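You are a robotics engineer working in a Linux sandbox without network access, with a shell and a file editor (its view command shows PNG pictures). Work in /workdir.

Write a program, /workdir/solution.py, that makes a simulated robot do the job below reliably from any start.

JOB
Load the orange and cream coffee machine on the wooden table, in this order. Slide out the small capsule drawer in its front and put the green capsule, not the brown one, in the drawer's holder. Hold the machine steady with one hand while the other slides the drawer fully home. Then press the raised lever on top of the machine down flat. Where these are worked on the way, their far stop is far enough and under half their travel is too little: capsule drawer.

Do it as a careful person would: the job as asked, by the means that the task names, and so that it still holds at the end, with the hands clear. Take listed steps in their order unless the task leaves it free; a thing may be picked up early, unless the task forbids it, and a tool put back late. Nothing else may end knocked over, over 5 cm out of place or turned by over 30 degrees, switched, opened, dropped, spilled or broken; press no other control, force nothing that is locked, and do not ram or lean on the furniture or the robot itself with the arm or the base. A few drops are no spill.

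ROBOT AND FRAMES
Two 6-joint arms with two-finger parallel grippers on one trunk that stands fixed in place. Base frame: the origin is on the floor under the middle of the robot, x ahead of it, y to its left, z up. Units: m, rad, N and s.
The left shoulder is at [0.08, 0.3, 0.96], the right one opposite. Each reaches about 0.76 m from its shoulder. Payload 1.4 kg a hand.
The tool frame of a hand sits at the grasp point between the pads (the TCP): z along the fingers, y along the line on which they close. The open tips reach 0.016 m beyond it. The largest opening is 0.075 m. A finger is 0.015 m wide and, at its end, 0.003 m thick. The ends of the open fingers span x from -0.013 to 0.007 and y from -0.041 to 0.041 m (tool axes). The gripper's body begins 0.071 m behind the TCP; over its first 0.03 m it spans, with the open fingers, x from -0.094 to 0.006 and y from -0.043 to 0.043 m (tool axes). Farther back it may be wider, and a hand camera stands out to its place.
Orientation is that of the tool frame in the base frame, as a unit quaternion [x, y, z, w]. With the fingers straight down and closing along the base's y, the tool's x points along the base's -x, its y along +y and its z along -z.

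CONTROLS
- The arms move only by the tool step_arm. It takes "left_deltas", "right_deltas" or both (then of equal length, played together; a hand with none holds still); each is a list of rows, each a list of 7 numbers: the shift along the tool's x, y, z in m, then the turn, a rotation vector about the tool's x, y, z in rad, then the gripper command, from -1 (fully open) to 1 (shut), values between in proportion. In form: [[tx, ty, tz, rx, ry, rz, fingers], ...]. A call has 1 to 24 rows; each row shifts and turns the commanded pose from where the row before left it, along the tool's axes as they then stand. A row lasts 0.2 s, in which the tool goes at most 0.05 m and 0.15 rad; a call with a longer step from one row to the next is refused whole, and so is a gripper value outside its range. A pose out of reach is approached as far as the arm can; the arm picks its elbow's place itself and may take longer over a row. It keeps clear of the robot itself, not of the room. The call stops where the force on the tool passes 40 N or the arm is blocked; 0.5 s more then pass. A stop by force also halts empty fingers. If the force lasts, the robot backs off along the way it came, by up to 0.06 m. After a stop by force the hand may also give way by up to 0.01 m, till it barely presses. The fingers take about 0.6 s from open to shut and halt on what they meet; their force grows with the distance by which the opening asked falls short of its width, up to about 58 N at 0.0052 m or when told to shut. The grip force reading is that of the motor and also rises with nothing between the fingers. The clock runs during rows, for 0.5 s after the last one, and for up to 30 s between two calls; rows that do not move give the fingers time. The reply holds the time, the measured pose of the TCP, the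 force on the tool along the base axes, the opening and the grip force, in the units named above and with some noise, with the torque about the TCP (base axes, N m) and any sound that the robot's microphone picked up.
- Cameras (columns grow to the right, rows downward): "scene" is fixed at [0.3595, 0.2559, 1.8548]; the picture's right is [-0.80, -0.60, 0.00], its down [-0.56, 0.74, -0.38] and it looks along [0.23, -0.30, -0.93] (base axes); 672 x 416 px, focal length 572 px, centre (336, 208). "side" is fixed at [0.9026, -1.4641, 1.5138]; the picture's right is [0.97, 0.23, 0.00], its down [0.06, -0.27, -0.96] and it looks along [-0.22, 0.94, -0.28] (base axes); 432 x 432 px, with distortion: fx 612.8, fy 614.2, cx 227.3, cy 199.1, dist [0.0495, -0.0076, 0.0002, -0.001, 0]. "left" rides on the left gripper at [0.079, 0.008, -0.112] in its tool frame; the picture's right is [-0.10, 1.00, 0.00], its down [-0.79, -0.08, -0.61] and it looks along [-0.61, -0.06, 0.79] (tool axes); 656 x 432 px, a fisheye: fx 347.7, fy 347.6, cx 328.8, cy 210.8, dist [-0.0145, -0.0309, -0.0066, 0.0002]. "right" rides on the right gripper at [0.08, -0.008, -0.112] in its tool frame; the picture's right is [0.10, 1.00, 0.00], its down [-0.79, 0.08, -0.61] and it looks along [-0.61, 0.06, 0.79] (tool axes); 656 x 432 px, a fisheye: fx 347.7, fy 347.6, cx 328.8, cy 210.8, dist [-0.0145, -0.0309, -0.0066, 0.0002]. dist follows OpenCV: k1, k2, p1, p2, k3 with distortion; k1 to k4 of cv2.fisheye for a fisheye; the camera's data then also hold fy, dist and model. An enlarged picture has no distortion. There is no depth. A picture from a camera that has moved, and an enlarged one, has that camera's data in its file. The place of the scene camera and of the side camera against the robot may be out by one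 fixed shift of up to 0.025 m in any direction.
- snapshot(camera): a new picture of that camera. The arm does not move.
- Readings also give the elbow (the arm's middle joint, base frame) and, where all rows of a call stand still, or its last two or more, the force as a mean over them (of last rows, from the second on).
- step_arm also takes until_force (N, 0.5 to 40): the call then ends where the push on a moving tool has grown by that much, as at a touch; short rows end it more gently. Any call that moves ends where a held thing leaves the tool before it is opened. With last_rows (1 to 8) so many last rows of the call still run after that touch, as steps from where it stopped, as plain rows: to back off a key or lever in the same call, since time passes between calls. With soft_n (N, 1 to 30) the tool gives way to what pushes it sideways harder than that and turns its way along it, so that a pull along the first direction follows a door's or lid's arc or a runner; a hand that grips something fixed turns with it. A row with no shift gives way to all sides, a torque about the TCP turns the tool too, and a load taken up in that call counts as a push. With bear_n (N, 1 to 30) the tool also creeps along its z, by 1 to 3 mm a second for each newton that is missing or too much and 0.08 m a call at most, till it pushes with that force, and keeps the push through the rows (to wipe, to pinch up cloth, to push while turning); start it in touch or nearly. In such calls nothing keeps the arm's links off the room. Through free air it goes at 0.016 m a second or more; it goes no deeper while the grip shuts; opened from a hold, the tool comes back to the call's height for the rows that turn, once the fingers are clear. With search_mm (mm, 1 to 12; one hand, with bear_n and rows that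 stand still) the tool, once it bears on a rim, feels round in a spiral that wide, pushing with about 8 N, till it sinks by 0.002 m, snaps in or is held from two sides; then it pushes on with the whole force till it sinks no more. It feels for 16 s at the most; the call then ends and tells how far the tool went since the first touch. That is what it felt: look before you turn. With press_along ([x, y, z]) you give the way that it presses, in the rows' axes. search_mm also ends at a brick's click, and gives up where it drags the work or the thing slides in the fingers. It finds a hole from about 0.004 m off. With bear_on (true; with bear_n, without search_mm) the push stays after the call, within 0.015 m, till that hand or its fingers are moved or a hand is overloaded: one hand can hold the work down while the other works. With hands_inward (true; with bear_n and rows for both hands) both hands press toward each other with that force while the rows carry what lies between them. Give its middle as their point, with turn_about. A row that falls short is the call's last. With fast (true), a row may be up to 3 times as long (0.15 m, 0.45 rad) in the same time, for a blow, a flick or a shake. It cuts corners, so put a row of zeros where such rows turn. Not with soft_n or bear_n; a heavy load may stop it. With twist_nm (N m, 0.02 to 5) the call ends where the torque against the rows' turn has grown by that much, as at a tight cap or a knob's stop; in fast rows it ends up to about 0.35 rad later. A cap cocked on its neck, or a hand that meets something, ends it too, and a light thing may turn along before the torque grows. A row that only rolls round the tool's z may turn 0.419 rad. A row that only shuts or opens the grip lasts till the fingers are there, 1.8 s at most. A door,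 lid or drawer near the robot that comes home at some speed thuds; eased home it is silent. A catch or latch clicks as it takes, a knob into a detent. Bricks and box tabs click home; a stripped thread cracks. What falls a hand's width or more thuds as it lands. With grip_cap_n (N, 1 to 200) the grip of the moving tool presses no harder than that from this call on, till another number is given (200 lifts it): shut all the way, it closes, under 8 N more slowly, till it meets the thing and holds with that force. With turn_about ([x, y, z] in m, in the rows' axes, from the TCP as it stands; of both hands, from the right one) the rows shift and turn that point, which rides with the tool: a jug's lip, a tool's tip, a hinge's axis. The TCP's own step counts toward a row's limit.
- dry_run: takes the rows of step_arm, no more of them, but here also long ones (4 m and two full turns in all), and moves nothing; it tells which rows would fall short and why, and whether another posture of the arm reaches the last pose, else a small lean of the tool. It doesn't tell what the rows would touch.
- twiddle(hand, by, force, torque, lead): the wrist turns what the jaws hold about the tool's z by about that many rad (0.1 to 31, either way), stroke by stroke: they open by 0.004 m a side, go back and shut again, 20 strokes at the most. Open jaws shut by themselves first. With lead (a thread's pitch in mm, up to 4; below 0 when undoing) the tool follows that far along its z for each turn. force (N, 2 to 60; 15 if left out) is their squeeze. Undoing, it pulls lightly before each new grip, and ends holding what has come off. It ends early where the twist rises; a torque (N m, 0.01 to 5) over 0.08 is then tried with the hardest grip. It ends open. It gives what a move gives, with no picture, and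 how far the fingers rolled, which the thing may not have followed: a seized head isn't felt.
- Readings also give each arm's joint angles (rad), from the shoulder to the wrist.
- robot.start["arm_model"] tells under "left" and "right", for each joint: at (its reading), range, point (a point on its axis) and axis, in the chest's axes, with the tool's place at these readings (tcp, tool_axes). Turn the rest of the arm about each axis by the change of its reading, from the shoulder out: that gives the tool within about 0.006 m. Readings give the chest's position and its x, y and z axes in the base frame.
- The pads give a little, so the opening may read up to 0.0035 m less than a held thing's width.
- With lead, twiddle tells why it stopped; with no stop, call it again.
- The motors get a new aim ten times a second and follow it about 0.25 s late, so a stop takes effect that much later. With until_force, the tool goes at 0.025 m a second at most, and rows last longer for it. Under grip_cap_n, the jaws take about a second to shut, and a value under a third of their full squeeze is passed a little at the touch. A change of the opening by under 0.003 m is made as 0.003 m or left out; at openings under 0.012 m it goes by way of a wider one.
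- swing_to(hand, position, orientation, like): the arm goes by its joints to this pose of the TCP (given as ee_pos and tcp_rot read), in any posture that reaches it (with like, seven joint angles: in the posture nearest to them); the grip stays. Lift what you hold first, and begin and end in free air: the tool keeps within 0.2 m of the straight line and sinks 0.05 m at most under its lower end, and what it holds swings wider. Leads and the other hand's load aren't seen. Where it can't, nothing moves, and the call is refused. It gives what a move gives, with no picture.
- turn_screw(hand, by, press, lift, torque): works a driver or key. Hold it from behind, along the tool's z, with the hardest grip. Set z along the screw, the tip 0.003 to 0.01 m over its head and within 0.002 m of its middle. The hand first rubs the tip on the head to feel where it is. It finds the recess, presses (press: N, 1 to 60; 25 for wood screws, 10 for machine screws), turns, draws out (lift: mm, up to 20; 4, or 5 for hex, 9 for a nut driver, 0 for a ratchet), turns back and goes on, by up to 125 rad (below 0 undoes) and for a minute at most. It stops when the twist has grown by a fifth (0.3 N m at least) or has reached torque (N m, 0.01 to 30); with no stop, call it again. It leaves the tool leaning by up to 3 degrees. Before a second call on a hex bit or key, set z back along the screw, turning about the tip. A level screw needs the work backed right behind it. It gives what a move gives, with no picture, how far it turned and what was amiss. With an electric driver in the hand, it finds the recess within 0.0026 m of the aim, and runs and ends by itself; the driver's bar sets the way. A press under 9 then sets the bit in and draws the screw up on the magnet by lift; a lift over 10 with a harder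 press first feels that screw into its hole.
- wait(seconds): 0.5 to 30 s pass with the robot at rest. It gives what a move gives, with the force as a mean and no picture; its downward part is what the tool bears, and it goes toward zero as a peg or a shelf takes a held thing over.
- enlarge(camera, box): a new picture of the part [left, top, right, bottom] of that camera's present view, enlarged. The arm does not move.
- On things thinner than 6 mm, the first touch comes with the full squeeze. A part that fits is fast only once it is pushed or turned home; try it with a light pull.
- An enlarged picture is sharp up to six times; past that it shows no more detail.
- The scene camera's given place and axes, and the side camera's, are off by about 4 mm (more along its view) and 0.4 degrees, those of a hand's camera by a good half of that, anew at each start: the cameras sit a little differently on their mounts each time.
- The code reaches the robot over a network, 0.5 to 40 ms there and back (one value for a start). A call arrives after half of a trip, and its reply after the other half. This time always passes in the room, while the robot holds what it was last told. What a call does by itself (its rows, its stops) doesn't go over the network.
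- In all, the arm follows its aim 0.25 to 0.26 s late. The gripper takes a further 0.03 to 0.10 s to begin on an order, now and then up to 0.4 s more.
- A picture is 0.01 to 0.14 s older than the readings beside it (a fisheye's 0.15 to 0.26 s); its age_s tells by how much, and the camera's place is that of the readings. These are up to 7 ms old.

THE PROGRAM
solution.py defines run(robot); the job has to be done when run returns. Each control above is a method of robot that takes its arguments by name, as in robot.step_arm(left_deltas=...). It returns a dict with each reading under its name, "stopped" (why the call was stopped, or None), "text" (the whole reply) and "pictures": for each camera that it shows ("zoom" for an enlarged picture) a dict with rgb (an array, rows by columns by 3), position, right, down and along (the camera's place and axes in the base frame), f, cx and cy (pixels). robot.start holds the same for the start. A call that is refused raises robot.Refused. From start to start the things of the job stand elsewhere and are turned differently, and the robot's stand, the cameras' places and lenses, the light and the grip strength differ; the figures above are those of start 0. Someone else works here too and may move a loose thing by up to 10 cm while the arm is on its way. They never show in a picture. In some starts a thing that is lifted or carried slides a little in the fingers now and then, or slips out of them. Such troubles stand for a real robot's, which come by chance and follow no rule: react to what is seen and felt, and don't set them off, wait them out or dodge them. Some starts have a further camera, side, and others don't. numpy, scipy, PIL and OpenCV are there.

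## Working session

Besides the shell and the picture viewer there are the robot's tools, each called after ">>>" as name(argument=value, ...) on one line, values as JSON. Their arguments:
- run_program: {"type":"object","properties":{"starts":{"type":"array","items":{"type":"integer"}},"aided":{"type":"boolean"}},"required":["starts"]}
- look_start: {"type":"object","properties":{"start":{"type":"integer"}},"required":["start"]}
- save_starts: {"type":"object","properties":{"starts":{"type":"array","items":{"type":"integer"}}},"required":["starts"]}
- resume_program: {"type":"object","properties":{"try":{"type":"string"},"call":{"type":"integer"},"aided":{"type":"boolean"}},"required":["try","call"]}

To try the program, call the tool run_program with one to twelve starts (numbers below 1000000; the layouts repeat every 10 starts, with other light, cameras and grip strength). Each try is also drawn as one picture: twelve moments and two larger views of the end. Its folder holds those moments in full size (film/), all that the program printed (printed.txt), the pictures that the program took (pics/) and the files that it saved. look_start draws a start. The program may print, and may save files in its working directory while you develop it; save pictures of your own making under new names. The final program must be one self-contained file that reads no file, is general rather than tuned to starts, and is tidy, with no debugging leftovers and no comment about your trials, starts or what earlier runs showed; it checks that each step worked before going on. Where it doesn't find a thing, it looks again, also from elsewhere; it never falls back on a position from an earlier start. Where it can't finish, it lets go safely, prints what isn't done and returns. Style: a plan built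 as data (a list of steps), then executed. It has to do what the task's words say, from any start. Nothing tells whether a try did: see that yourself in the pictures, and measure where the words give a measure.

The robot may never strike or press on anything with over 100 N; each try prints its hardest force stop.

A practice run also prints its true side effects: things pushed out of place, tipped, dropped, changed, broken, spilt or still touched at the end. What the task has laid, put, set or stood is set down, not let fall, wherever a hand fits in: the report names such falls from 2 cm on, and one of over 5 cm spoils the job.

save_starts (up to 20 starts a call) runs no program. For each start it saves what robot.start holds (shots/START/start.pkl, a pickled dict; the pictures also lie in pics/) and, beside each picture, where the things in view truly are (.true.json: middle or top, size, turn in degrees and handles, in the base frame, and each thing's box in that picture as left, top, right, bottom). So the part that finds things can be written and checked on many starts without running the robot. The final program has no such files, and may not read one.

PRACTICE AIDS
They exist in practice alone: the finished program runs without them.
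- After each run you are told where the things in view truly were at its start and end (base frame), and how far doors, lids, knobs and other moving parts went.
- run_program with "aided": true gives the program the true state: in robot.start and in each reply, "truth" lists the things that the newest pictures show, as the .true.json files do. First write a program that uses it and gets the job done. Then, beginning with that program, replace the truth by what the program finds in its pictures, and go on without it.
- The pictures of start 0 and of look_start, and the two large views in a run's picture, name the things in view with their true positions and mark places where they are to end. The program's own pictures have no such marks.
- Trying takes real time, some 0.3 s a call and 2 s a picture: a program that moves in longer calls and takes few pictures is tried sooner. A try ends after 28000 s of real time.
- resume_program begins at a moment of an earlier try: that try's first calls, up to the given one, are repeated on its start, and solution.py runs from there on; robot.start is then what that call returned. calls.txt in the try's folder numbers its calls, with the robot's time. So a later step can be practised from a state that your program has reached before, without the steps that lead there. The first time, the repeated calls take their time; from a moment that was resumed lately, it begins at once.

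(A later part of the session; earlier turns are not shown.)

View /workdir/view/scenes0.png

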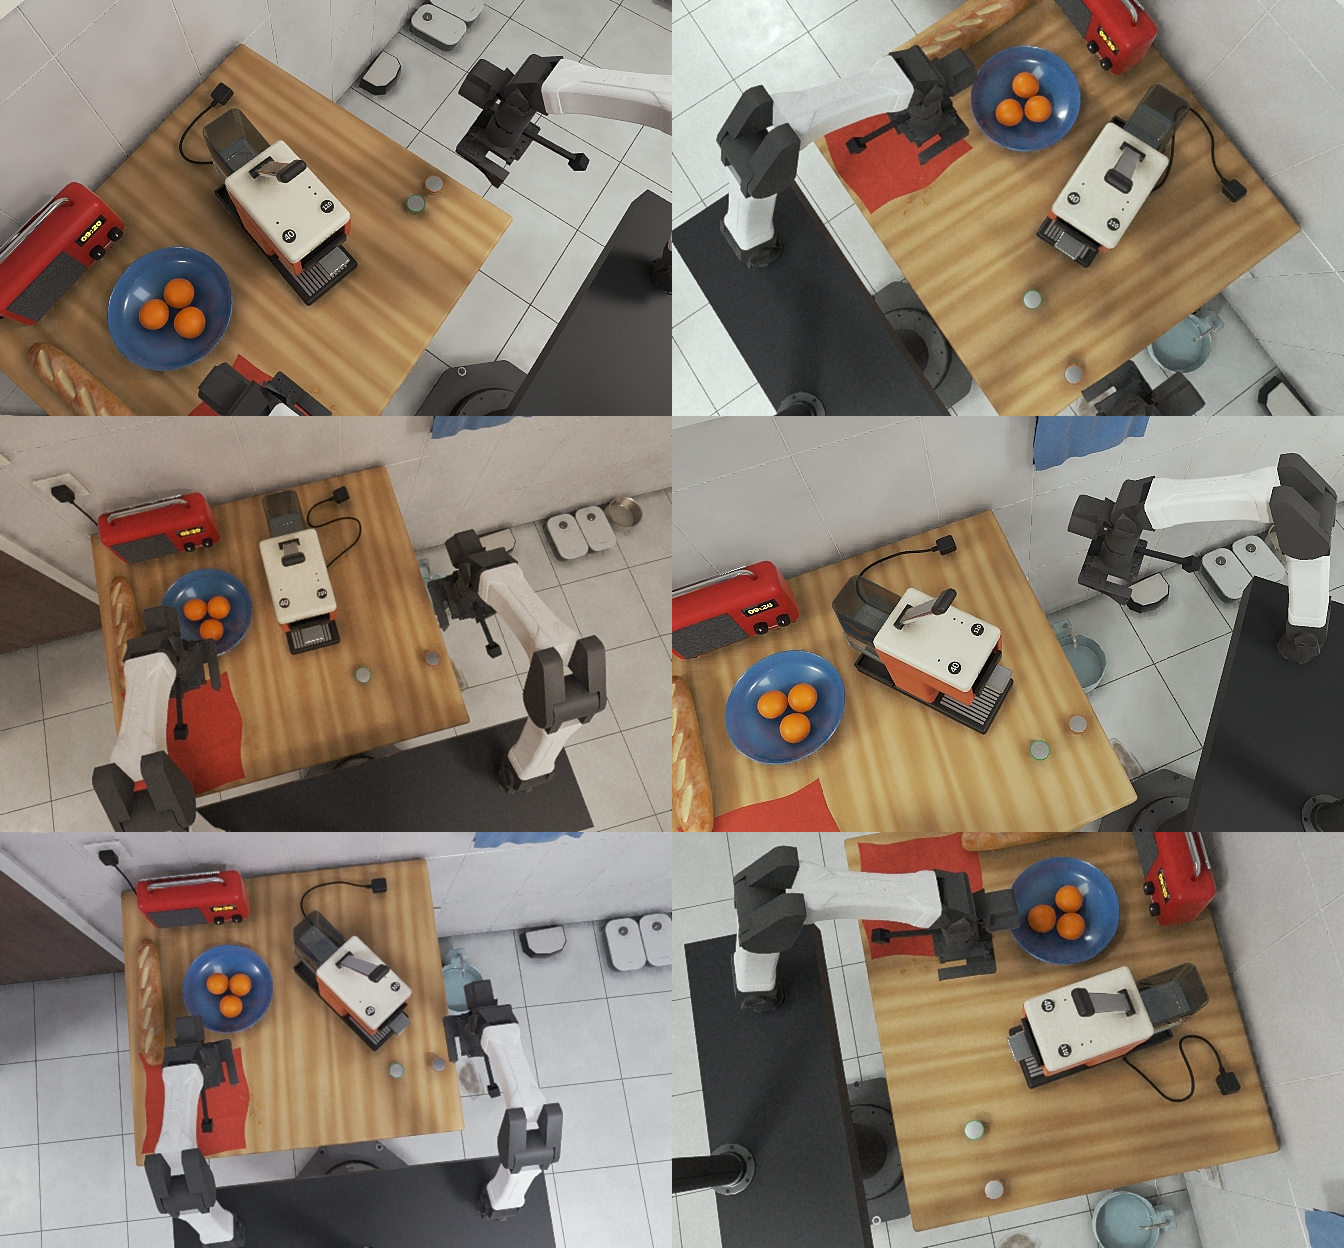

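View /workdir/view/scenes6.png

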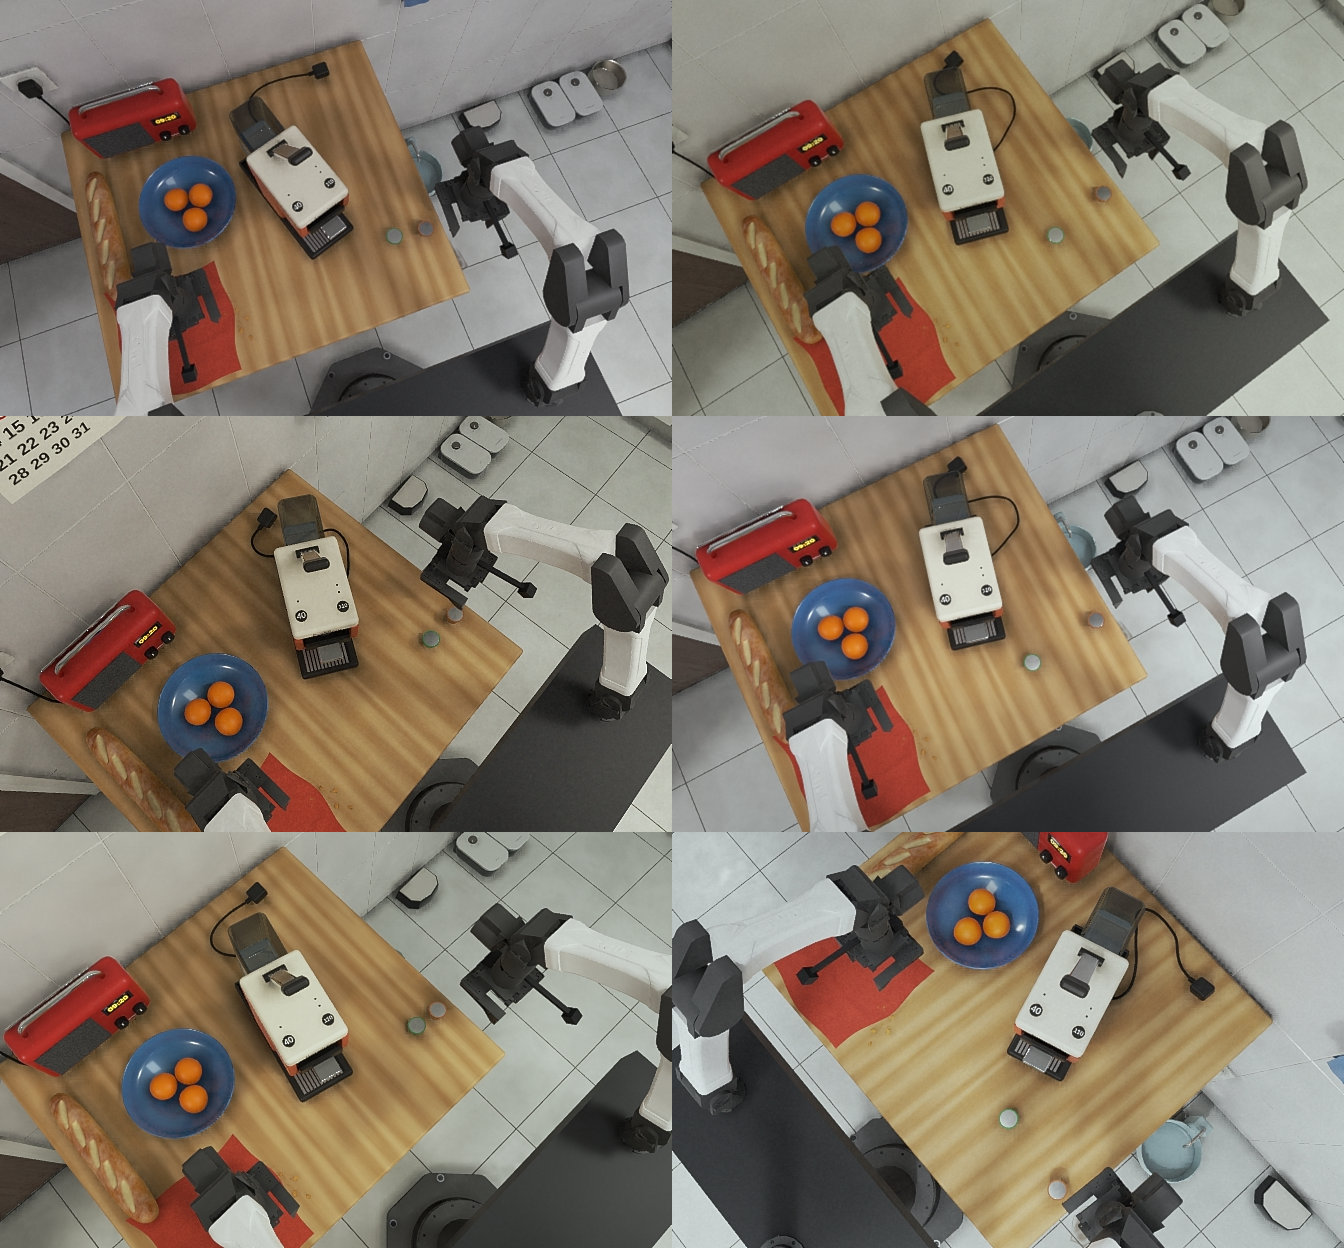

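View /workdir/view/scenes12.png

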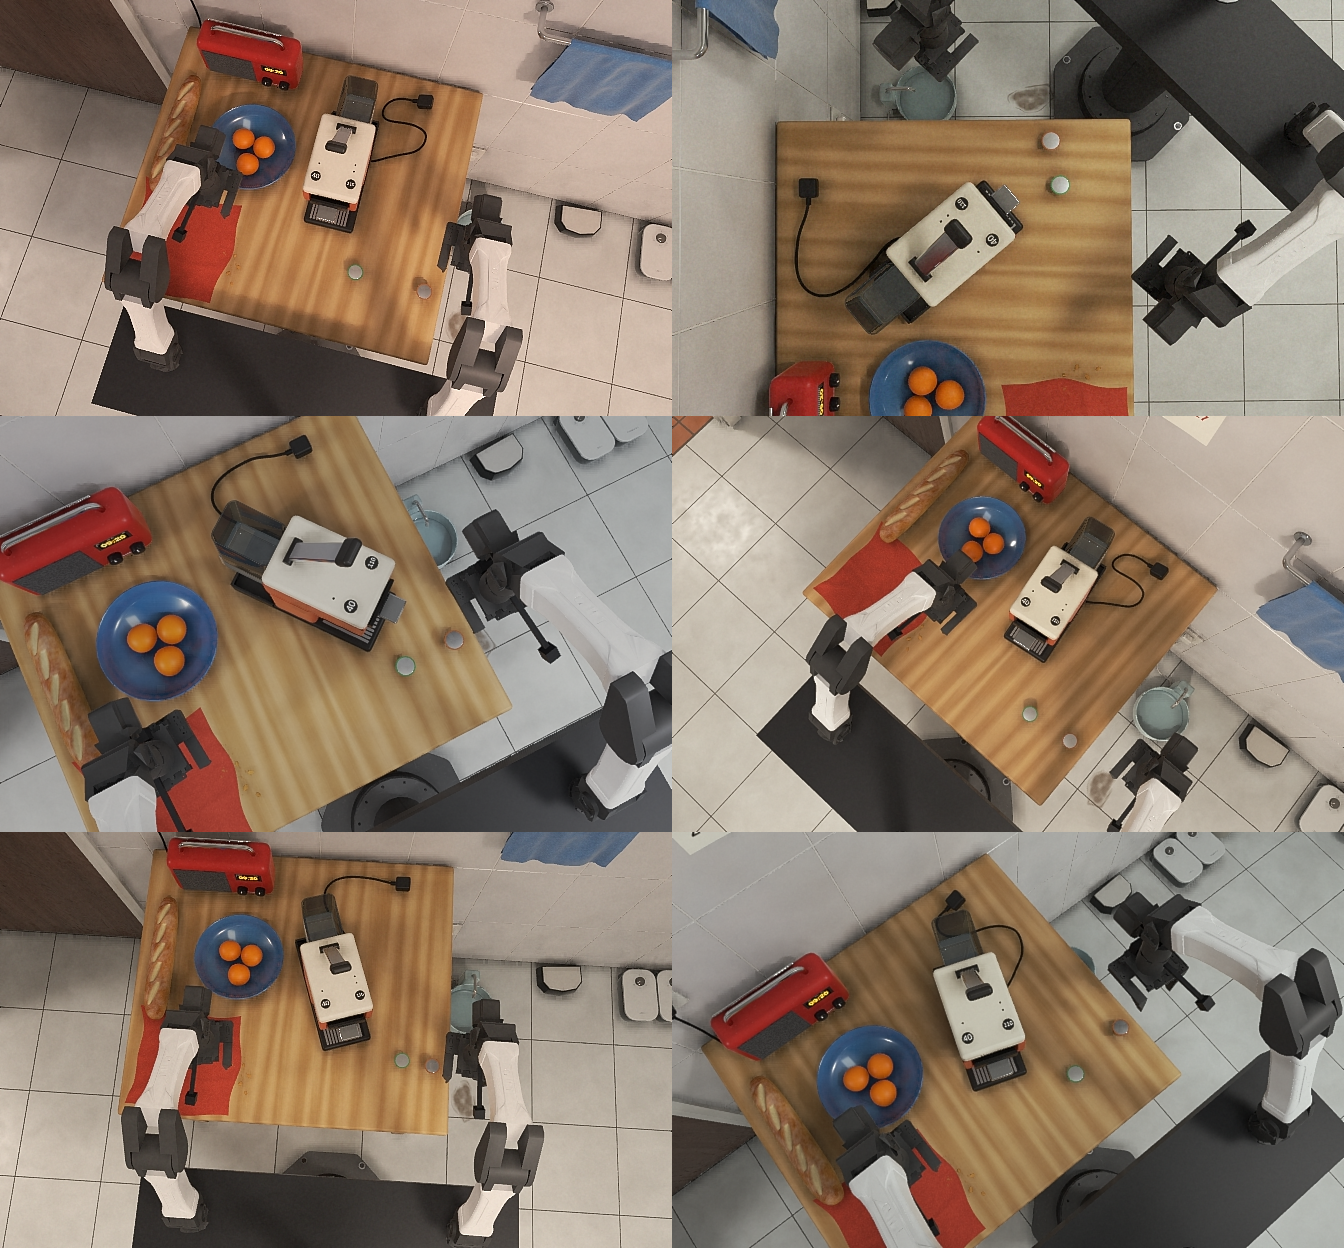

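```bash
cd /workdir; cat > solution.py <<'EOF'
import numpy as np, pickle
from scipy.spatial.transform import Rotation as Rot

def proj(p, X):
    d = np.asarray(X) - p['position']
    x, y, z = d @ p['right'], d @ p['down'], d @ p['along']
    return p['cx'] + p['f']*x/z, p['cy'] + p['f']*y/z

def run(robot):
    s = robot.start
    T = s['truth']
    things = T['things'] if isinstance(T, dict) else T
    print([t['name'] for t in things])
    by = {t['name']: t for t in things}
    out = []
    for cam in ('scene', 'side'):
        p = s['pictures'][cam]
        for X, r in ((by['capsule coffee machine']['centre'], 110), (by['capsule drawer']['handles'][0], 40), (by['piercing lever']['centre'], 45)) + tuple((t['centre'], 30) for t in things if t['name']=='coffee capsule'):
            u, v = proj(p, X)
            try:
                z = robot.enlarge(camera=cam, box=[int(u-r), int(v-r), int(u+r), int(v+r)])
                print(z['text'])
                print({k: (v if k != 'rgb' else v.shape) for k, v in z['pictures']['zoom'].items()})
            except robot.Refused as e:
                print('refused', e)
    r = robot.step_arm(right_deltas=[[0,0,-0.04,0,0,0,-1]]*2)
    print(r['text']); print(r.keys(), r['pictures'].keys())
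    r = robot.dry_run(right_deltas=[[0,0,-0.04,0,0,0,-1],[0,0,0,0,1.5,0,-1],[0,0,0.8,0,0,0,-1]])
    print(r)
    r = robot.wait(seconds=0.5)
    print(r)
EOF
```

```text
(no output)
```

>>> run_program(starts=[0], aided=true)

```text
start 0: the program ran to its end; ended at 2 s after 13 calls; force stops 0; side effects: none; picture: runs/002_start0/film.png
truly, at the start (base frame, m): capsule drawer middle [0.576, 0.042, 0.924], slid to 0.0 (shut 0.0, open 0.072); coffee capsule middle [0.506, -0.181, 0.764], turned -28.0 degrees; capsule holder top [0.599, 0.037, 0.924], turned -103.0 degrees; capsule coffee machine middle [0.687, 0.017, 0.871], turned -103.0 degrees; piercing lever middle [0.66, 0.023, 1.079], turned to 54.3 degrees (shut 0.0, open 55.0); crumb of crust middle [0.428, 0.244, 0.753], turned -46.0 degrees; crumb of crust middle [0.405, 0.228, 0.751], turned 22.0 degrees; crumb of crust middle [0.45, 0.224, 0.752], turned -113.0 degrees; crumb of crust middle [0.475, 0.24, 0.752], turned 180.0 degrees; coffee capsule middle [0.5, -0.24, 0.764], turned -180.0 degrees; napkin middle [0.477, 0.387, 0.751], its own corners [[0.62, 0.525, 0.751], [0.36, 0.532, 0.753], [0.345, 0.266, 0.751], [0.605, 0.259, 0.752]], 100% lying open; short coffee button middle [0.606, 0.075, 0.995], slid to -0.0 (shut 0.0, open 0.002); mandarin middle [0.708, 0.27, 0.779], turned 180.0 degrees; fruit bowl middle [0.75, 0.27, 0.779], turned -180.0 degrees; long coffee button middle [0.588, -0.001, 0.995], slid to -0.0 (shut 0.0, open 0.002); mandarin middle [0.763, 0.242, 0.778], turned 180.0 degrees
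truly, at the end (base frame, m): capsule drawer middle [0.576, 0.042, 0.924], slid to 0.0 (shut 0.0, open 0.072); coffee capsule middle [0.506, -0.181, 0.764], turned -28.0 degrees; capsule holder top [0.599, 0.037, 0.924], turned -103.0 degrees; capsule coffee machine middle [0.687, 0.017, 0.871], turned -103.0 degrees; piercing lever middle [0.66, 0.023, 1.079], turned to 54.3 degrees (shut 0.0, open 55.0); crumb of crust middle [0.428, 0.244, 0.753], turned -46.0 degrees; crumb of crust middle [0.405, 0.228, 0.751], turned 22.0 degrees; crumb of crust middle [0.45, 0.224, 0.752], turned -113.0 degrees; crumb of crust middle [0.475, 0.24, 0.752], turned 180.0 degrees; napkin middle [0.477, 0.387, 0.751], its own corners [[0.62, 0.525, 0.751], [0.36, 0.532, 0.753], [0.345, 0.266, 0.751], [0.605, 0.259, 0.752]], 100% lying open; coffee capsule middle [0.5, -0.24, 0.764], turned -180.0 degrees; short coffee button middle [0.606, 0.075, 0.995], slid to -0.0 (shut 0.0, open 0.002); mandarin middle [0.708, 0.27, 0.779], turned 180.0 degrees; long coffee button middle [0.588, -0.001, 0.995], slid to -0.0 (shut 0.0, open 0.002); fruit bowl middle [0.75, 0.27, 0.779], turned -180.0 degrees; mandarin middle [0.763, 0.242, 0.778], turned 180.0 degrees
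truly, parts that move: capsule drawer slides from 0 (shut) to 72 (open) mm: 0 at the start, 0 to 0 on the way, 0 at the end; piercing lever turns from 0 (shut) to 55 (open) degrees: 54.3 at the start, 54.3 to 54.3 on the way, 54.3 at the end; short coffee button slides from 0 (shut) to 2 (open) mm: -0 at the start, -0 to -0 on the way, -0 at the end; long coffee button slides from 0 (shut) to 2 (open) mm: -0 at the start, -0 to -0 on the way, -0 at the end
22, 0.0], 'now': 0.0, 'shut_open': [0.0, 0.072]}, {'name': 'coffee capsule', 'centre': [0.506, -0.181, 0.764], 'size': [0.039, 0.039, 0.029], 'yaw': -28.0, 'tilt': 0, 'foot_top_z': [0.75, 0.779]}, {'name': 'capsule holder', 'top': [0.599, 0.037, 0.924], 'size': [0.043, 0.043], 'yaw': -103.0}, {'name': 'capsule coffee machine', 'centre': [0.687, 0.017, 0.871], 'size': [0.13, 0.305, 0.243], 'yaw': -103.0, 'tilt': 0, 'foot_top_z': [0.75, 0.993]}, {'name': 'piercing lever', 'centre': [0.66, 0.023, 1.079], 'handles': [[0.631, 0.029, 1.12]], 'moves': 'turns', 'axis': [0.22, 0.98, 0.0], 'pivot': [0.714, 0.01, 1.002], 'now': 54.3, 'shut_open': [0.0, 55.0]}, {'name': 'crumb of crust', 'centre': [0.428, 0.244, 0.753], 'size': [0.015, 0.01, 0.006], 'yaw': -46.0, 'tilt': 9, 'foot_top_z': [0.748, 0.757]}, {'name': 'crumb of crust', 'centre': [0.405, 0.228, 0.751], 'size': [0.011, 0.008, 0.004], 'yaw': 22.0, 'tilt': 14, 'foot_top_z': [0.748, 0.755]}, {'name': 'crumb of crust', 'centre': [0.45, 0.224, 0.752], 'size': [0.013, 0.009, 0.005], 'yaw': -113.0, 'tilt': 14, 'foot_top_z': [0.748, 0.756]}, {'name': 'crumb of crust', 'centre': [0.475, 0.24, 0.752], 'size': [0.011, 0.008, 0.004], 'yaw': 180.0, 'tilt': 9, 'foot_top_z': [0.749, 0.755]}, {'name': 'napkin', 'centre': [0.477, 0.387, 0.751], 'corners': [[0.605, 0.259, 0.752], [0.62,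 0.525, 0.751], [0.36, 0.532, 0.753], [0.345, 0.266, 0.751]], 'top_z': 0.754, 'own_corners': [[0.62, 0.525, 0.751], [0.36, 0.532, 0.753], [0.345, 0.266, 0.751], [0.605, 0.259, 0.752]], 'lies_open': 1.0}, {'name': 'coffee capsule', 'centre': [0.5, -0.24, 0.764], 'size': [0.039, 0.039, 0.029], 'yaw': -180.0, 'tilt': 0, 'foot_top_z': [0.75, 0.779]}, {'name': 'short coffee button', 'centre': [0.606, 0.075, 0.995], 'handles': [[0.606, 0.075, 0.997]], 'moves': 'slides', 'axis': [0.0, 0.0, -1.0], 'now': -0.0, 'shut_open': [0.0, 0.002]}, {'name': 'mandarin', 'centre': [0.708, 0.27, 0.779], 'size': [0.058, 0.058, 0.048], 'yaw': 180.0, 'tilt': 15, 'foot_top_z': [0.748, 0.81]}, {'name': 'long coffee button', 'centre': [0.588, -0.001, 0.995], 'handles': [[0.588, -0.001, 0.997]], 'moves': 'slides', 'axis': [0.0, 0.0, -1.0], 'now': -0.0, 'shut_open': [0.0, 0.002]}, {'name': 'fruit bowl', 'centre': [0.75, 0.27, 0.779], 'size': [0.23, 0.23, 0.057], 'yaw': -180.0, 'tilt': 0, 'foot_top_z': [0.75, 0.807]}, {'name': 'mandarin', 'centre': [0.763, 0.242, 0.778], 'size': [0.058, 0.058, 0.048], 'yaw': 180.0, 'tilt': 15, 'foot_top_z': [0.745, 0.812]}], 'pictures': {}}
```

```bash
cd /workdir; ls runs/002_start0 runs/002_start0/pics; cat runs/002_start0/calls.txt; cut -c1-700 runs/002_start0/printed.txt | tail -40; python3 -c "
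from PIL import Image; import glob
fs=sorted(glob.glob('runs/002_start0/pics/*zoom*.png'))
ims=[Image.open(f) for f in fs]; print([i.size for i in ims])
W=max(i.width for i in ims);H=max(i.height for i in ims)
m=Image.new('RGB',(W*4,H*3))
for k,im in enumerate(ims): m.paste(im,((k%4)*W,(k//4)*H))
m.save('view/z.png')
"
```

```text
runs/002_start0:
calls.txt
film
film.png
pics
printed.txt
solution.py

runs/002_start0/pics:
000_left.json
000_left.png
000_right.json
000_right.png
000_scene.json
000_scene.png
000_side.json
000_side.png
001_zoom.json
001_zoom.png
002_zoom.json
002_zoom.png
003_zoom.json
003_zoom.png
004_zoom.json
004_zoom.png
005_zoom.json
005_zoom.png
006_zoom.json
006_zoom.png
007_zoom.json
007_zoom.png
008_zoom.json
008_zoom.png
009_zoom.json
009_zoom.png
010_zoom.json
010_zoom.png
1 0.1 s enlarge
2 0.1 s enlarge
3 0.1 s enlarge
4 0.2 s enlarge
5 0.2 s enlarge
6 0.3 s enlarge
7 0.3 s enlarge
8 0.3 s enlarge
9 0.4 s enlarge
10 0.4 s enlarge
11 1.4 s step_arm
12 1.4 s dry_run
13 2.4 s wait
{'position': array([0.3595, 0.2559, 1.8548]), 'right': array([-0.7988, -0.6016,  0.    ]), 'down': array([-0.557 ,  0.7396, -0.3777]), 'along': array([ 0.2272, -0.3017, -0.9259]), 'f': 2971.7, 'cx': 388.0, 'cy': -104.0, 'age_s': 0.121, 'rgb': (416, 672, 3)}
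4.62 times; it has an f, cx and cy of its own
{'position': array([0.3595, 0.2559, 1.8548]), 'right': array([-0.7988, -0.6016,  0.    ]), 'down': array([-0.557 ,  0.7396, -0.3777]), 'along': array([ 0.2272, -0.3017, -0.9259]), 'f': 2641.5, 'cx': 645.7, 'cy': 355.9, 'age_s': 0.117, 'rgb': (416, 672, 3)}
6.93 times; it has an f, cx and cy of its own
{'position': array([0.3595, 0.2559, 1.8548]), 'right': array([-0.7988, -0.6016,  0.    ]), 'down': array([-0.557 ,  0.7396, -0.3777]), 'along': array([ 0.2272, -0.3017, -0.9259]), 'f': 3962.2, 'cx': -149.3, 'cy': 187.2, 'age_s': 0.124, 'rgb': (416, 672, 3)}
6.93 times; it has an f, cx and cy of its own
{'position': array([0.3595, 0.2559, 1.8548]), 'right': array([-0.7988, -0.6016,  0.    ]), 'down': array([-0.557 ,  0.7396, -0.3777]), 'along': array([ 0.2272, -0.3017, -0.9259]), 'f': 3962.2, 'cx': -281.1, 'cy': 318.9, 'age_s': 0.097, 'rgb': (416, 672, 3)}
1.97 times; it has an f, cx and cy of its own
{'position': array([ 0.9026, -1.4641,  1.5138]), 'right': array([0.9739, 0.2271, 0.    ]), 'down': array([ 0.0632, -0.2711, -0.9605]), 'along': array([-0.2182,  0.9354, -0.2783]), 'f': 1205.5, 'cx': 122.3, 'cy': 65.8, 'age_s': 0.094, 'rgb': (432, 432, 3)}
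5.40 times; it has an f, cx and cy of its own
{'position': array([ 0.9026, -1.4641,  1.5138]), 'right': array([0.9739, 0.2271, 0.    ]), 'down': array([ 0.0632, -0.2711, -0.9605]), 'along': array([-0.2182,  0.9354, -0.2783]), 'f': 3309.4, 'cx': 250.0, 'cy': -36.7, 'age_s': 0.101, 'rgb': (432, 432, 3)}
4.80 times; it has an f, cx and cy of its own
{'position': array([ 0.9026, -1.4641,  1.5138]), 'right': array([0.9739, 0.2271, 0.    ]), 'down': array([ 0.0632, -0.2711, -0.9605]), 'along': array([-0.2182,  0.9354, -0.2783]), 'f': 2942.4, 'cx': 25.3, 'cy': 221.2, 'age_s': 0.107, 'rgb': (432, 432, 3)}
7.22 times; it has an f, cx and cy of its own
{'position': array([ 0.9026, -1.4641,  1.5138]), 'right': array([0.9739, 0.2271, 0.    ]), 'down': array([ 0.0632, -0.2711, -0.9605]), 'along': array([-0.2182,  0.9354, -0.2783]), 'f': 4422.0, 'cx': 498.4, 'cy': -802.2, 'age_s': 0.094, 'rgb': (432, 432, 3)}
7.22 times; it has an f, cx and cy of its own
{'position': array([ 0.9026, -1.4641,  1.5138]), 'right': array([0.9739, 0.2271, 0.    ]), 'down': array([ 0.0632, -0.2711, -0.9605]), 'along': array([-0.2182,  0.9354, -0.2783]), 'f': 4422.0, 'cx': 570.4, 'cy': -887.8, 'age_s': 0.101, 'rgb': (432, 432, 3)}
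time_s: 1.4
left_ee_pos: [0.3976, 0.3019, 0.8847]
left_tcp_rot: [-0.002, 1.0, -0.004, 0.003]
left_wrist_force: [-0.3, -0.2, -0.1]
left_torque: [0.0, 0.0, -0.03]
left_width: 0.0749
left_grip_force: 0.0
left_joint angles: [-0.009, 0.464, 0.0, 1.63, 1.042, 1.562, -0.005]
left_elbow: [0.198, 0.301, 1.1959]
right_ee_pos: [0.3934, -0.3013, 0.9603]
right_tcp_rot: [-0.003, 1.0, -0.003, -0.013]
right_wrist_force: [-0.7, 0.5, -2.6]
right_torque: [0.04, -0.02, -0.03]
right_width: 0.0749
right_grip_force: 0.1
right_joint angles: [0.0, 0.436, 0.0, 1.374, 1.358, 1.576, -0.007]
right_elbow: [0.1919, -0.2999, 1.199]
right joints allow a turn about the tool's z of: [2.094, -2.094]
chest position: [-0.0001, 0.0001, 0.96]
chest axes: [[1.0, 0.0, 0.0], [0.0, 1.0, 0.0], [0.0, 0.0, 1.0]]
dict_keys(['stopped', 'text', 'time_s', 'left_ee_pos', 'left_tcp_rot', 'left_wrist_force', 'left_torque', 'left_width', 'left_grip_force', 'left_joint angles', 'left_elbow', 'right_ee_pos', 'right_tcp_rot', 'right_wrist_force', 'right_torque', 'right_width', 'right_grip_force', 'right_joint angles', 'right_elbow', "right joints allow a turn about the tool's z of", 'chest position', 'chest axes', 'truth', 'pictures']) dict_keys([])
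{'stopped': None, 'text': 'right hand would fall short: row 2, 3 (row 2: joint 4 at its end (1 is at the shoulder); short by 0.001 m and 1.484 rad; no clear posture reaches the last pose from here)', 'right hand would fall short': 'row 2, 3 (row 2: joint 4 at its end (1 is at the shoulder); short by 0.001 m and 1.484 rad; no clear posture reaches the last pose from here)', 'truth': [{'name': 'capsule drawer', 'centre': [0.576, 0.042, 0.924], 'handles': [[0.533, 0.051, 0.929]], 'moves': 'slides', 'axis': [-0.98, 0.22, 0.0], 'now': 0.0, 'shut_open': [0.0, 0.072]}, {'name': 'coffee capsule', 'centre': [0.506, -0.181, 0.764], 'size': [0.039, 0.039, 0.029], 'yaw': -28.0, 'tilt': 0, 'foot_top_z': 
{'stopped': None, 'text': 'time_s: 2.4\nleft_ee_pos: [0.3976, 0.3019, 0.8847]\nleft_tcp_rot: [-0.002, 1.0, -0.004, 0.003]\nleft_wrist_force: [1.0, 0.9, 1.2]\nleft_mean force: [0.11, -0.07, 0.31]\nleft_torque: [-0.01, -0.02, -0.02]\nleft_width: 0.0749\nleft_grip_force: 0.1\nleft_joint angles: [-0.009, 0.464, 0.0, 1.63, 1.042, 1.562, -0.005]\nleft_elbow: [0.198, 0.301, 1.1959]\nright_ee_pos: [0.393, -0.3013, 0.9605]\nright_tcp_rot: [-0.004, 1.0, -0.003, -0.014]\nright_wrist_force: [-0.1, 0.5, -2.2]\nright_mean force: [0.0, 0.19, -1.91]\nright_torque: [-0.02, -0.06, -0.03]\nright_width: 0.0749\nright_grip_force: 0.0\nright_joint angles: [0.0, 0.436, 0.0, 1.374, 1.36, 1.576, -0.007]\nright_elbow
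[(672, 416), (672, 416), (672, 416), (672, 416), (672, 416), (432, 432), (432, 432), (432, 432), (432, 432), (432, 432)]
```

View /workdir/view/z.png

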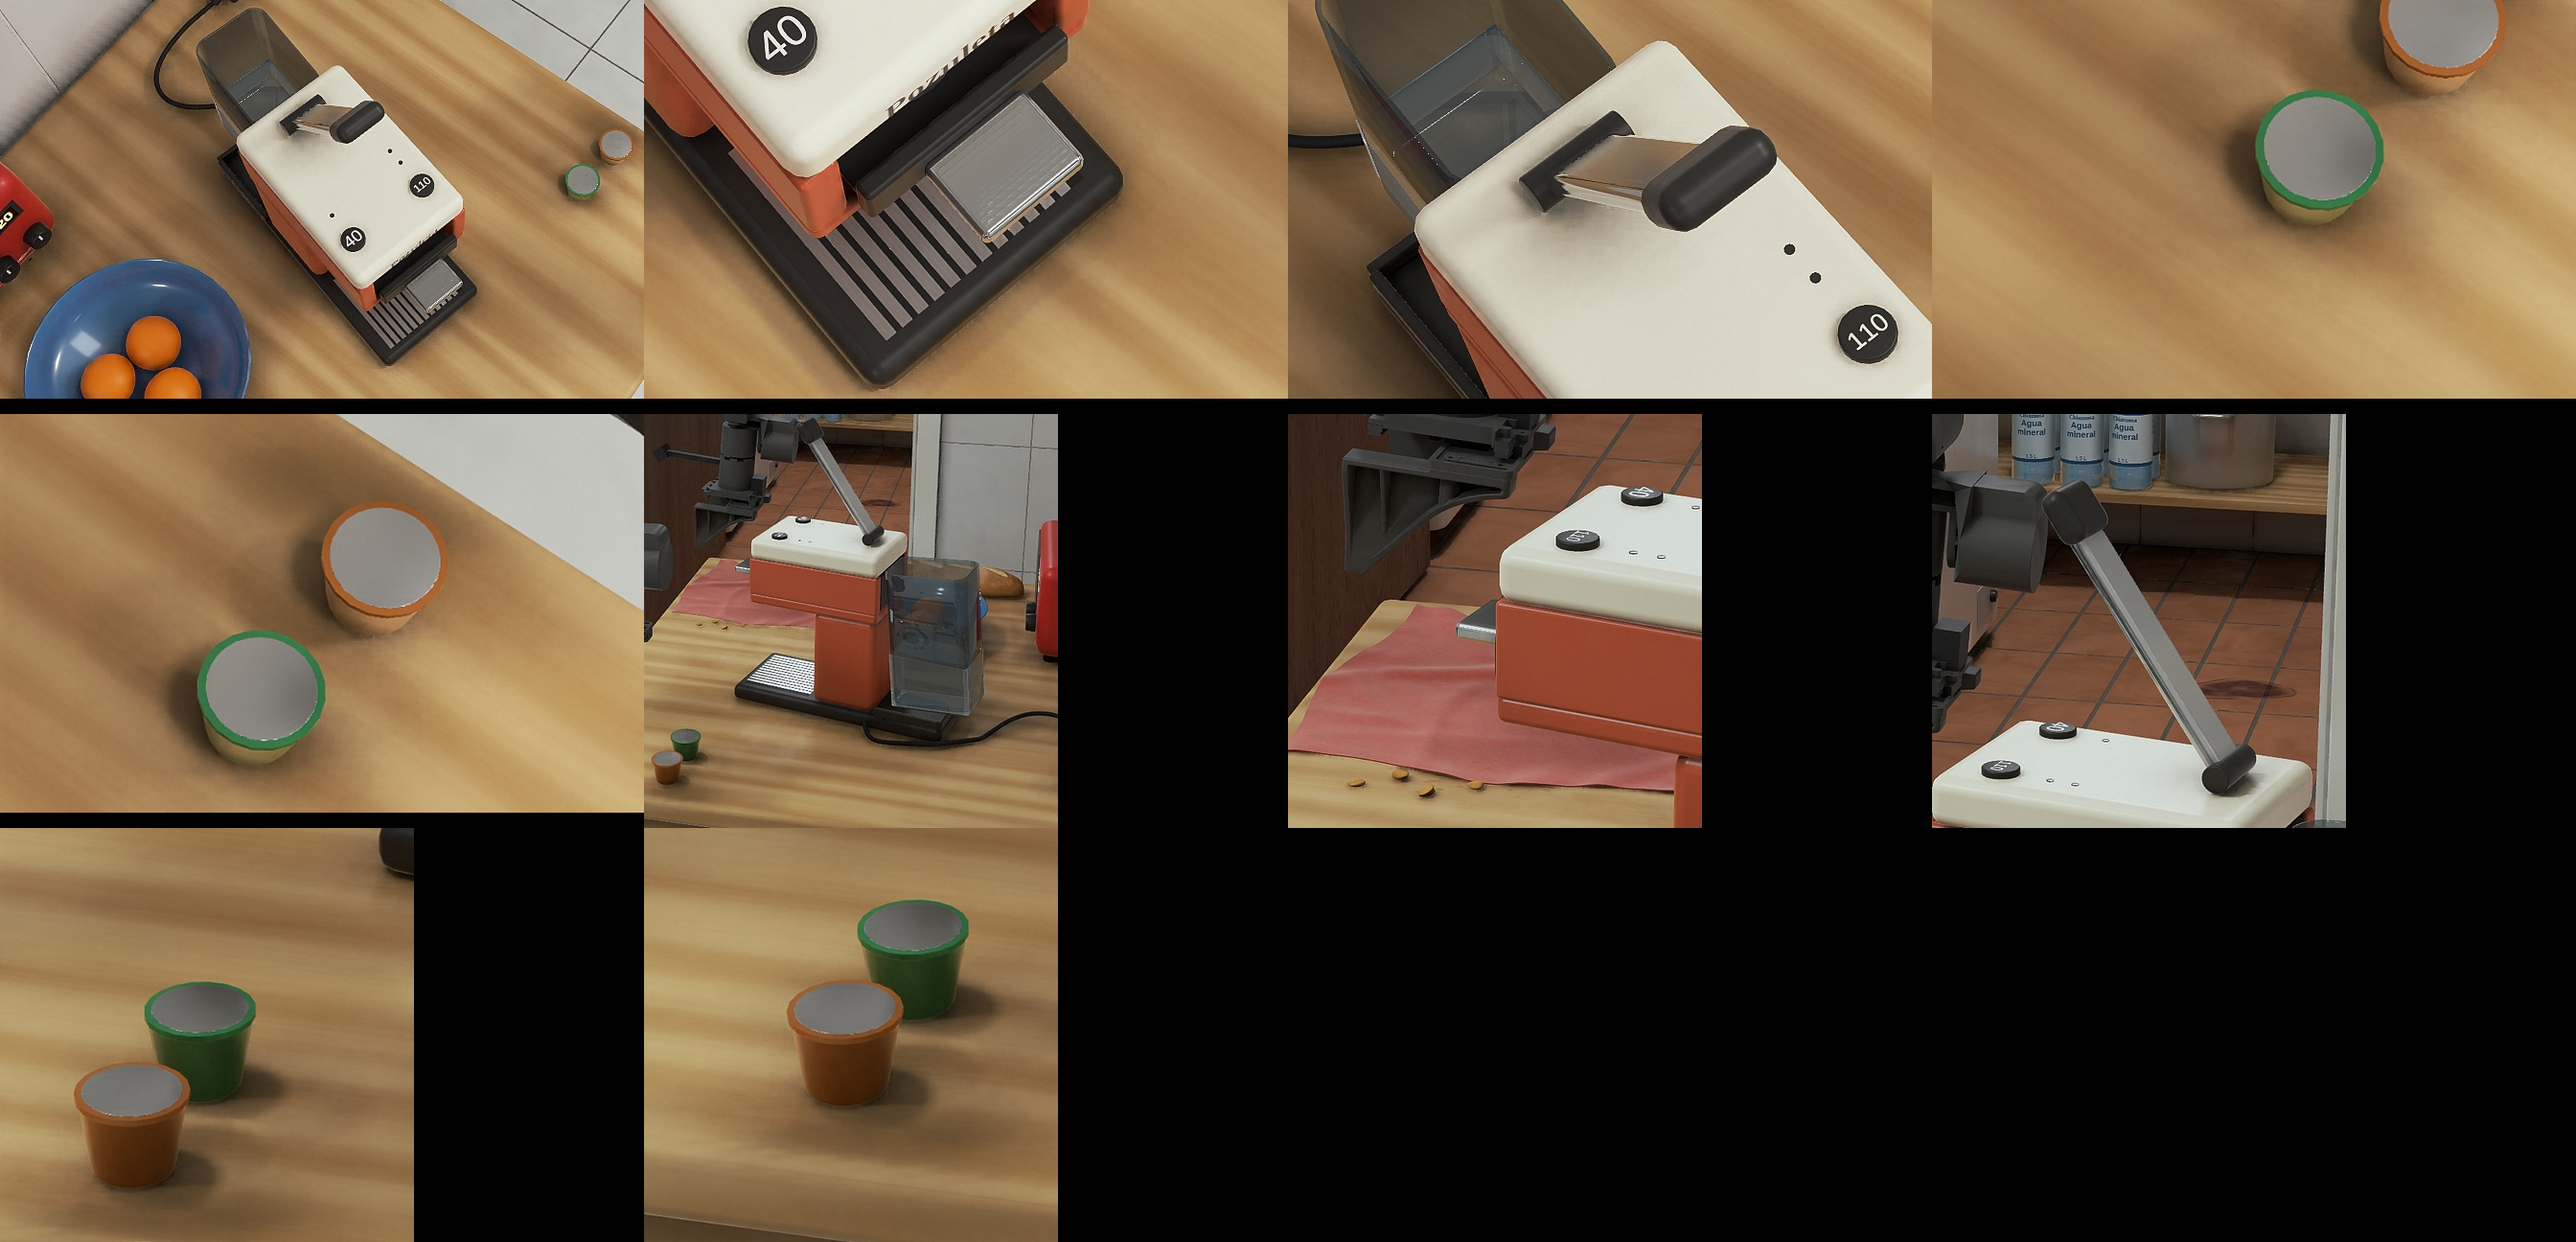

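```bash
cd /workdir; mkdir -p dev; cat > dev/kin.py <<'EOF'
import numpy as np
from scipy.spatial.transform import Rotation as Rot
IDX = [0, 1, 3, 4, 5, 6]
def rot(axis, a):
    x, y, z = axis
    K = np.array([[0, -z, y], [z, 0, -x], [-y, x, 0]])
    return np.eye(3) + np.sin(a) * K + (1 - np.cos(a)) * K @ K
class Kin:
    def __init__(self, m, chest):
        self.q0 = np.array(m['at'])[IDX]
        self.lim = np.array(m['range'])[IDX]
        self.pt = np.array(m['point'])[IDX] + chest
        ax = np.array(m['axis'])[IDX]
        self.ax = ax / np.linalg.norm(ax, axis=1)[:, None]
        self.p0 = np.array(m['tcp']) + chest
        self.R0 = Rot.from_matrix(np.array(m['tool_axes']).T).as_matrix()
    def fk(self, q):
        R = np.eye(3); t = np.zeros(3); P = []; A = []
        for i in range(6):
            P.append(R @ self.pt[i] + t); A.append(R @ self.ax[i])
            Ri = rot(self.ax[i], q[i] - self.q0[i])
            t = t + R @ (self.pt[i] - Ri @ self.pt[i]); R = R @ Ri
        return R @ self.p0 + t, R @ self.R0, np.array(P), np.array(A)
    def ik(self, p, R, q=None):
        q = self.q0.copy() if q is None else np.array(q)
        for _ in range(60):
            pc, Rc, P, A = self.fk(q)
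            e = np.r_[p - pc, 0.3 * Rot.from_matrix(R @ Rc.T).as_rotvec()]
            if np.linalg.norm(e) < 2e-4: break
            J = np.vstack([np.cross(A, pc - P).T, 0.3 * A.T])
            dq = np.linalg.solve(J.T @ J + 1e-4 * np.eye(6), J.T @ e)
            q = np.clip(q + dq * min(1, 0.4 / np.abs(dq).max()), self.lim[:, 0], self.lim[:, 1])
        return q, np.linalg.norm(e)
    def margin(self, q):
        return np.minimum(q - self.lim[:, 0], self.lim[:, 1] - q)
def tool(heading, tilt, roll=0.0):
    """fingers lean `tilt` from straight down toward `heading`."""
    return rot((0,0,1), heading) @ rot((0,1,0), -tilt) @ np.diag([-1., 1, -1]) @ rot((0,0,1), roll)
EOF
cat > dev/reach.py <<'EOF'
import sys; sys.path.insert(0,'dev')
from kin import *
import pickle, json
np.set_printoptions(precision=2, suppress=True, linewidth=200)
for i in range(10):
    s=pickle.load(open(f'shots/{i}/start.pkl','rb'))
    t={x['name']:x for x in json.load(open(f'shots/{i}/pics/000_scene.true.json'))['things']}
    h=np.array(t['capsule drawer']['handles'][0]); u=np.array(t['capsule drawer']['axis'])
    hd=np.arctan2(-u[1],-u[0])
    print('start',i,h,round(np.degrees(hd)))
    for arm in ('left','right'):
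        k=Kin(s['arm_model'][arm],np.array(s['chest position']))
        o=[]
        for tilt in (0,20,30,40,50,60,75,90):
            ms=[]
            for d in ((0,0),(0.075,0),(0.075,0.07),(0.0,0.06)):
                q,e=k.ik(h+u*d[0]+[0,0,d[1]],tool(hd,np.radians(tilt)))
                ms.append(k.margin(q).min() if e<1e-3 else -1)
            o.append(f'{tilt}:{min(ms):5.2f}')
        print('  ',arm,' '.join(o))
EOF
python3 dev/reach.py
```

```text
start 0 [0.53 0.05 0.93] -13
   left 0:-1.00 20:-1.00 30: 0.37 40: 0.79 50: 1.08 60: 0.89 75: 0.66 90: 0.16
   right 0:-1.00 20:-1.00 30:-1.00 40:-1.00 50:-1.00 60: 0.61 75: 0.39 90: 0.28
start 1 [ 0.52 -0.03  0.93] 20
   left 0:-1.00 20:-1.00 30:-1.00 40:-1.00 50:-1.00 60: 0.42 75: 0.29 90: 0.12
   right 0:-1.00 20:-1.00 30: 0.42 40: 0.82 50: 1.04 60: 0.84 75: 0.61 90: 0.14
start 2 [0.44 0.03 0.93] 0
   left 0:-1.00 20: 0.20 30: 0.49 40: 0.71 50: 0.89 60: 0.74 75: 0.55 90: 0.16
   right 0:-1.00 20:-1.00 30: 0.30 40: 0.59 50: 0.81 60: 0.68 75: 0.48 90: 0.27
start 3 [ 0.55 -0.01  0.93] -5
   left 0:-1.00 20:-1.00 30:-1.00 40: 0.48 50: 0.93 60: 0.95 75: 0.83 90: 0.32
   right 0:-1.00 20:-1.00 30:-1.00 40: 0.35 50: 0.82 60: 0.78 75: 0.62 90: 0.37
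start 4 [ 0.49 -0.14  0.93] 38
   left 0:-1.00 20:-1.00 30:-1.00 40:-1.00 50:-1.00 60:-1.00 75:-1.00 90:-1.00
   right 0:-1.00 20: 0.32 30: 0.63 40: 0.90 50: 0.79 60: 0.61 75: 0.38 90: 0.02
start 5 [0.49 0.1  0.93] 7
   left 0:-1.00 20: 0.15 30: 0.49 40: 0.74 50: 0.93 60: 0.79 75: 0.62 90: 0.16
   right 0:-1.00 20:-1.00 30:-1.00 40:-1.00 50: 0.77 60: 0.81 75: 0.66 90: 0.40
start 6 [ 0.49 -0.02  0.93] 18
   left 0:-1.00 20:-1.00 30:-1.00 40: 0.07 50: 0.35 60: 0.54 75: 0.28 90: 0.11
   right 0:-1.00 20:-1.00 30: 0.51 40: 0.85 50: 0.97 60: 0.78 75: 0.55 90: 0.11
start 7 [0.47 0.05 0.93] -19
   left 0:-1.00 20: 0.27 30: 0.61 40: 0.92 50: 0.82 60: 0.64 75: 0.40 90: 0.03
   right 0:-1.00 20:-1.00 30:-1.00 40:-1.00 50: 0.14 60: 0.31 75: 0.24 90: 0.03
start 8 [ 0.52 -0.    0.93] -34
   left 0:-1.00 20:-1.00 30: 0.27 40: 0.79 50: 1.09 60: 0.89 75: 0.65 90: 0.16
   right 0:-1.00 20:-1.00 30:-1.00 40:-1.00 50:-1.00 60:-1.00 75:-1.00 90:-1.00
start 9 [0.47 0.02 0.93] -15
   left 0:-1.00 20: 0.03 30: 0.53 40: 0.85 50: 0.95 60: 0.77 75: 0.54 90: 0.10
   right 0:-1.00 20:-1.00 30:-1.00 40: 0.27 50: 0.45 60: 0.55 75: 0.30 90: 0.14
```

```bash
cd /workdir; cat > dev/base.py <<'EOF'
def proj(p, X):
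    d = np.asarray(X) - p['position']
    x, y, z = d @ p['right'], d @ p['down'], d @ p['along']
    return p['cx'] + p['f']*x/z, p['cy'] + p['f']*y/z
class Arm:
    def __init__(self, robot, side):
        self.robot, self.side = robot, side
        self.kin = Kin(robot.start['arm_model'][side], np.array(robot.start['chest position']))
        self.read(robot.start)
        self.cp, self.cR, self.grip = self.p.copy(), self.R.copy(), -1.0
    def read(self, r):
        s = self.side
        self.p = np.array(r[s+'_ee_pos']); self.R = Rot.from_quat(r[s+'_tcp_rot']).as_matrix()
        self.q = np.array(r[s+'_joint angles'])[IDX]; self.f = np.array(r[s+'_wrist_force']); self.w = r[s+'_width']
    def move(self, p=None, R=None, grip=None, step=0.03, turn=0.12, hold=0, tag='', **kw):
        p = self.cp if p is None else np.array(p, float); R = self.cR if R is None else R
        if grip is not None: self.grip = grip
        rv = Rot.from_matrix(self.cR.T @ R).as_rotvec()
        n = max(1, int(np.ceil(max(np.linalg.norm(p-self.cp)/step, np.linalg.norm(rv)/turn))))
        rows = []; Rc = self.cR
        for i in range(n):
            rows.append([*(Rc.T @ (p-self.cp)/n), *(rv/n), self.grip]); Rc = Rc @ Rot.from_rotvec(rv/n).as_matrix()
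        rows += [[0]*6+[self.grip]]*hold
        rows = [[float(x) for x in r] for r in rows]
        for i in range(0, len(rows), 24):
            r = self.robot.step_arm(**{self.side+'_deltas': rows[i:i+24]}, **kw)
            if r['stopped']: break
        self.cp, self.cR = p, R
        self.read(r)
        print(tag, self.side, 't', r['time_s'], 'p', self.p, 'err', np.round((self.p-p)*1e3,1), 'rot', np.round(np.degrees(Rot.from_matrix(self.R@R.T).as_rotvec()),1), 'F', self.f, 'w', self.w, r[self.side+'_grip_force'], 'stop', r['stopped'], {k:v for k,v in r.items() if 'sound' in k or 'hear' in k})
        self.last = r
        return r
def zoom(robot, cam, X, r):
    u, v = proj(robot.start['pictures'][cam], X)
    return robot.enlarge(camera=cam, box=[int(u-r), int(v-r), int(u+r), int(v+r)])
def truth(r):
    T = r['truth']; return {t['name']: t for t in T}
EOF
cat > dev/exp.py <<'EOF'
def run(robot):
    T = truth(robot.start)
    h = np.array(T['capsule drawer']['handles'][0]); u = np.array(T['capsule drawer']['axis']); u/=np.linalg.norm(u)
    hd = np.arctan2(-u[1], -u[0]); Z = np.array([0,0,1.])
    a = Arm(robot, 'right' if hd > 0 else 'left')
    R = tool(hd, np.radians(50))
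    a.move(a.cp + 0.06*Z, tool(0, 0.5))
    a.move(h + 0.12*u + 0.02*Z, R)
    for i in range(3): a.move(tag='zero')
    robot.snapshot(camera=a.side)
    for i in range(3):
        a.move(a.cp+0.04*Z); a.move(a.cp-0.04*Z)
    for i in range(4): a.move(a.cp+0.002*Z)
    for i in range(4): a.move(a.cp-0.002*Z)
    for i in range(4): a.move(a.cp+[0,0.002,0])
    for i in range(4): a.move(a.cp-[0,0.002,0])
    a.move(h + 0.06*u + 0.0*Z, R)
    robot.snapshot(camera=a.side)
    zoom(robot,'side',a.p+[-0.02,0,0.07],75); zoom(robot,'scene',a.p,100)
    a.move(h + 0.06*u + 0.0*Z, tool(hd, np.radians(70)))
    robot.snapshot(camera=a.side)
    a.move(h + 0.06*u + 0.0*Z, tool(hd, np.radians(35)), grip=1)
    robot.snapshot(camera=a.side)
    zoom(robot,'side',a.p+[-0.02,0,0.07],75); zoom(robot,'scene',a.p,100)
EOF
cat > dev/mk.sh <<'EOF'
cat dev/kin.py dev/base.py ${1:-dev/exp.py} > solution.py
EOF
sh dev/mk.sh
cat > dev/mont.py <<'EOF'
import sys
from PIL import Image, ImageDraw
out=sys.argv[1]; cols=int(sys.argv[2]); fs=sys.argv[3:]
ims=[Image.open(f).convert('RGB') for f in fs]
W=max(i.width for i in ims);H=max(i.height for i in ims)
m=Image.new('RGB',(W*cols,H*((len(ims)+cols-1)//cols)))
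for k,im in enumerate(ims):
    ImageDraw.Draw(im).text((3,3),fs[k].replace('runs/','').replace('pics/',''),fill=(255,255,0))
    m.paste(im,((k%cols)*W,(k//cols)*H))
m.save(out)
EOF
```

```text
(no output)
```

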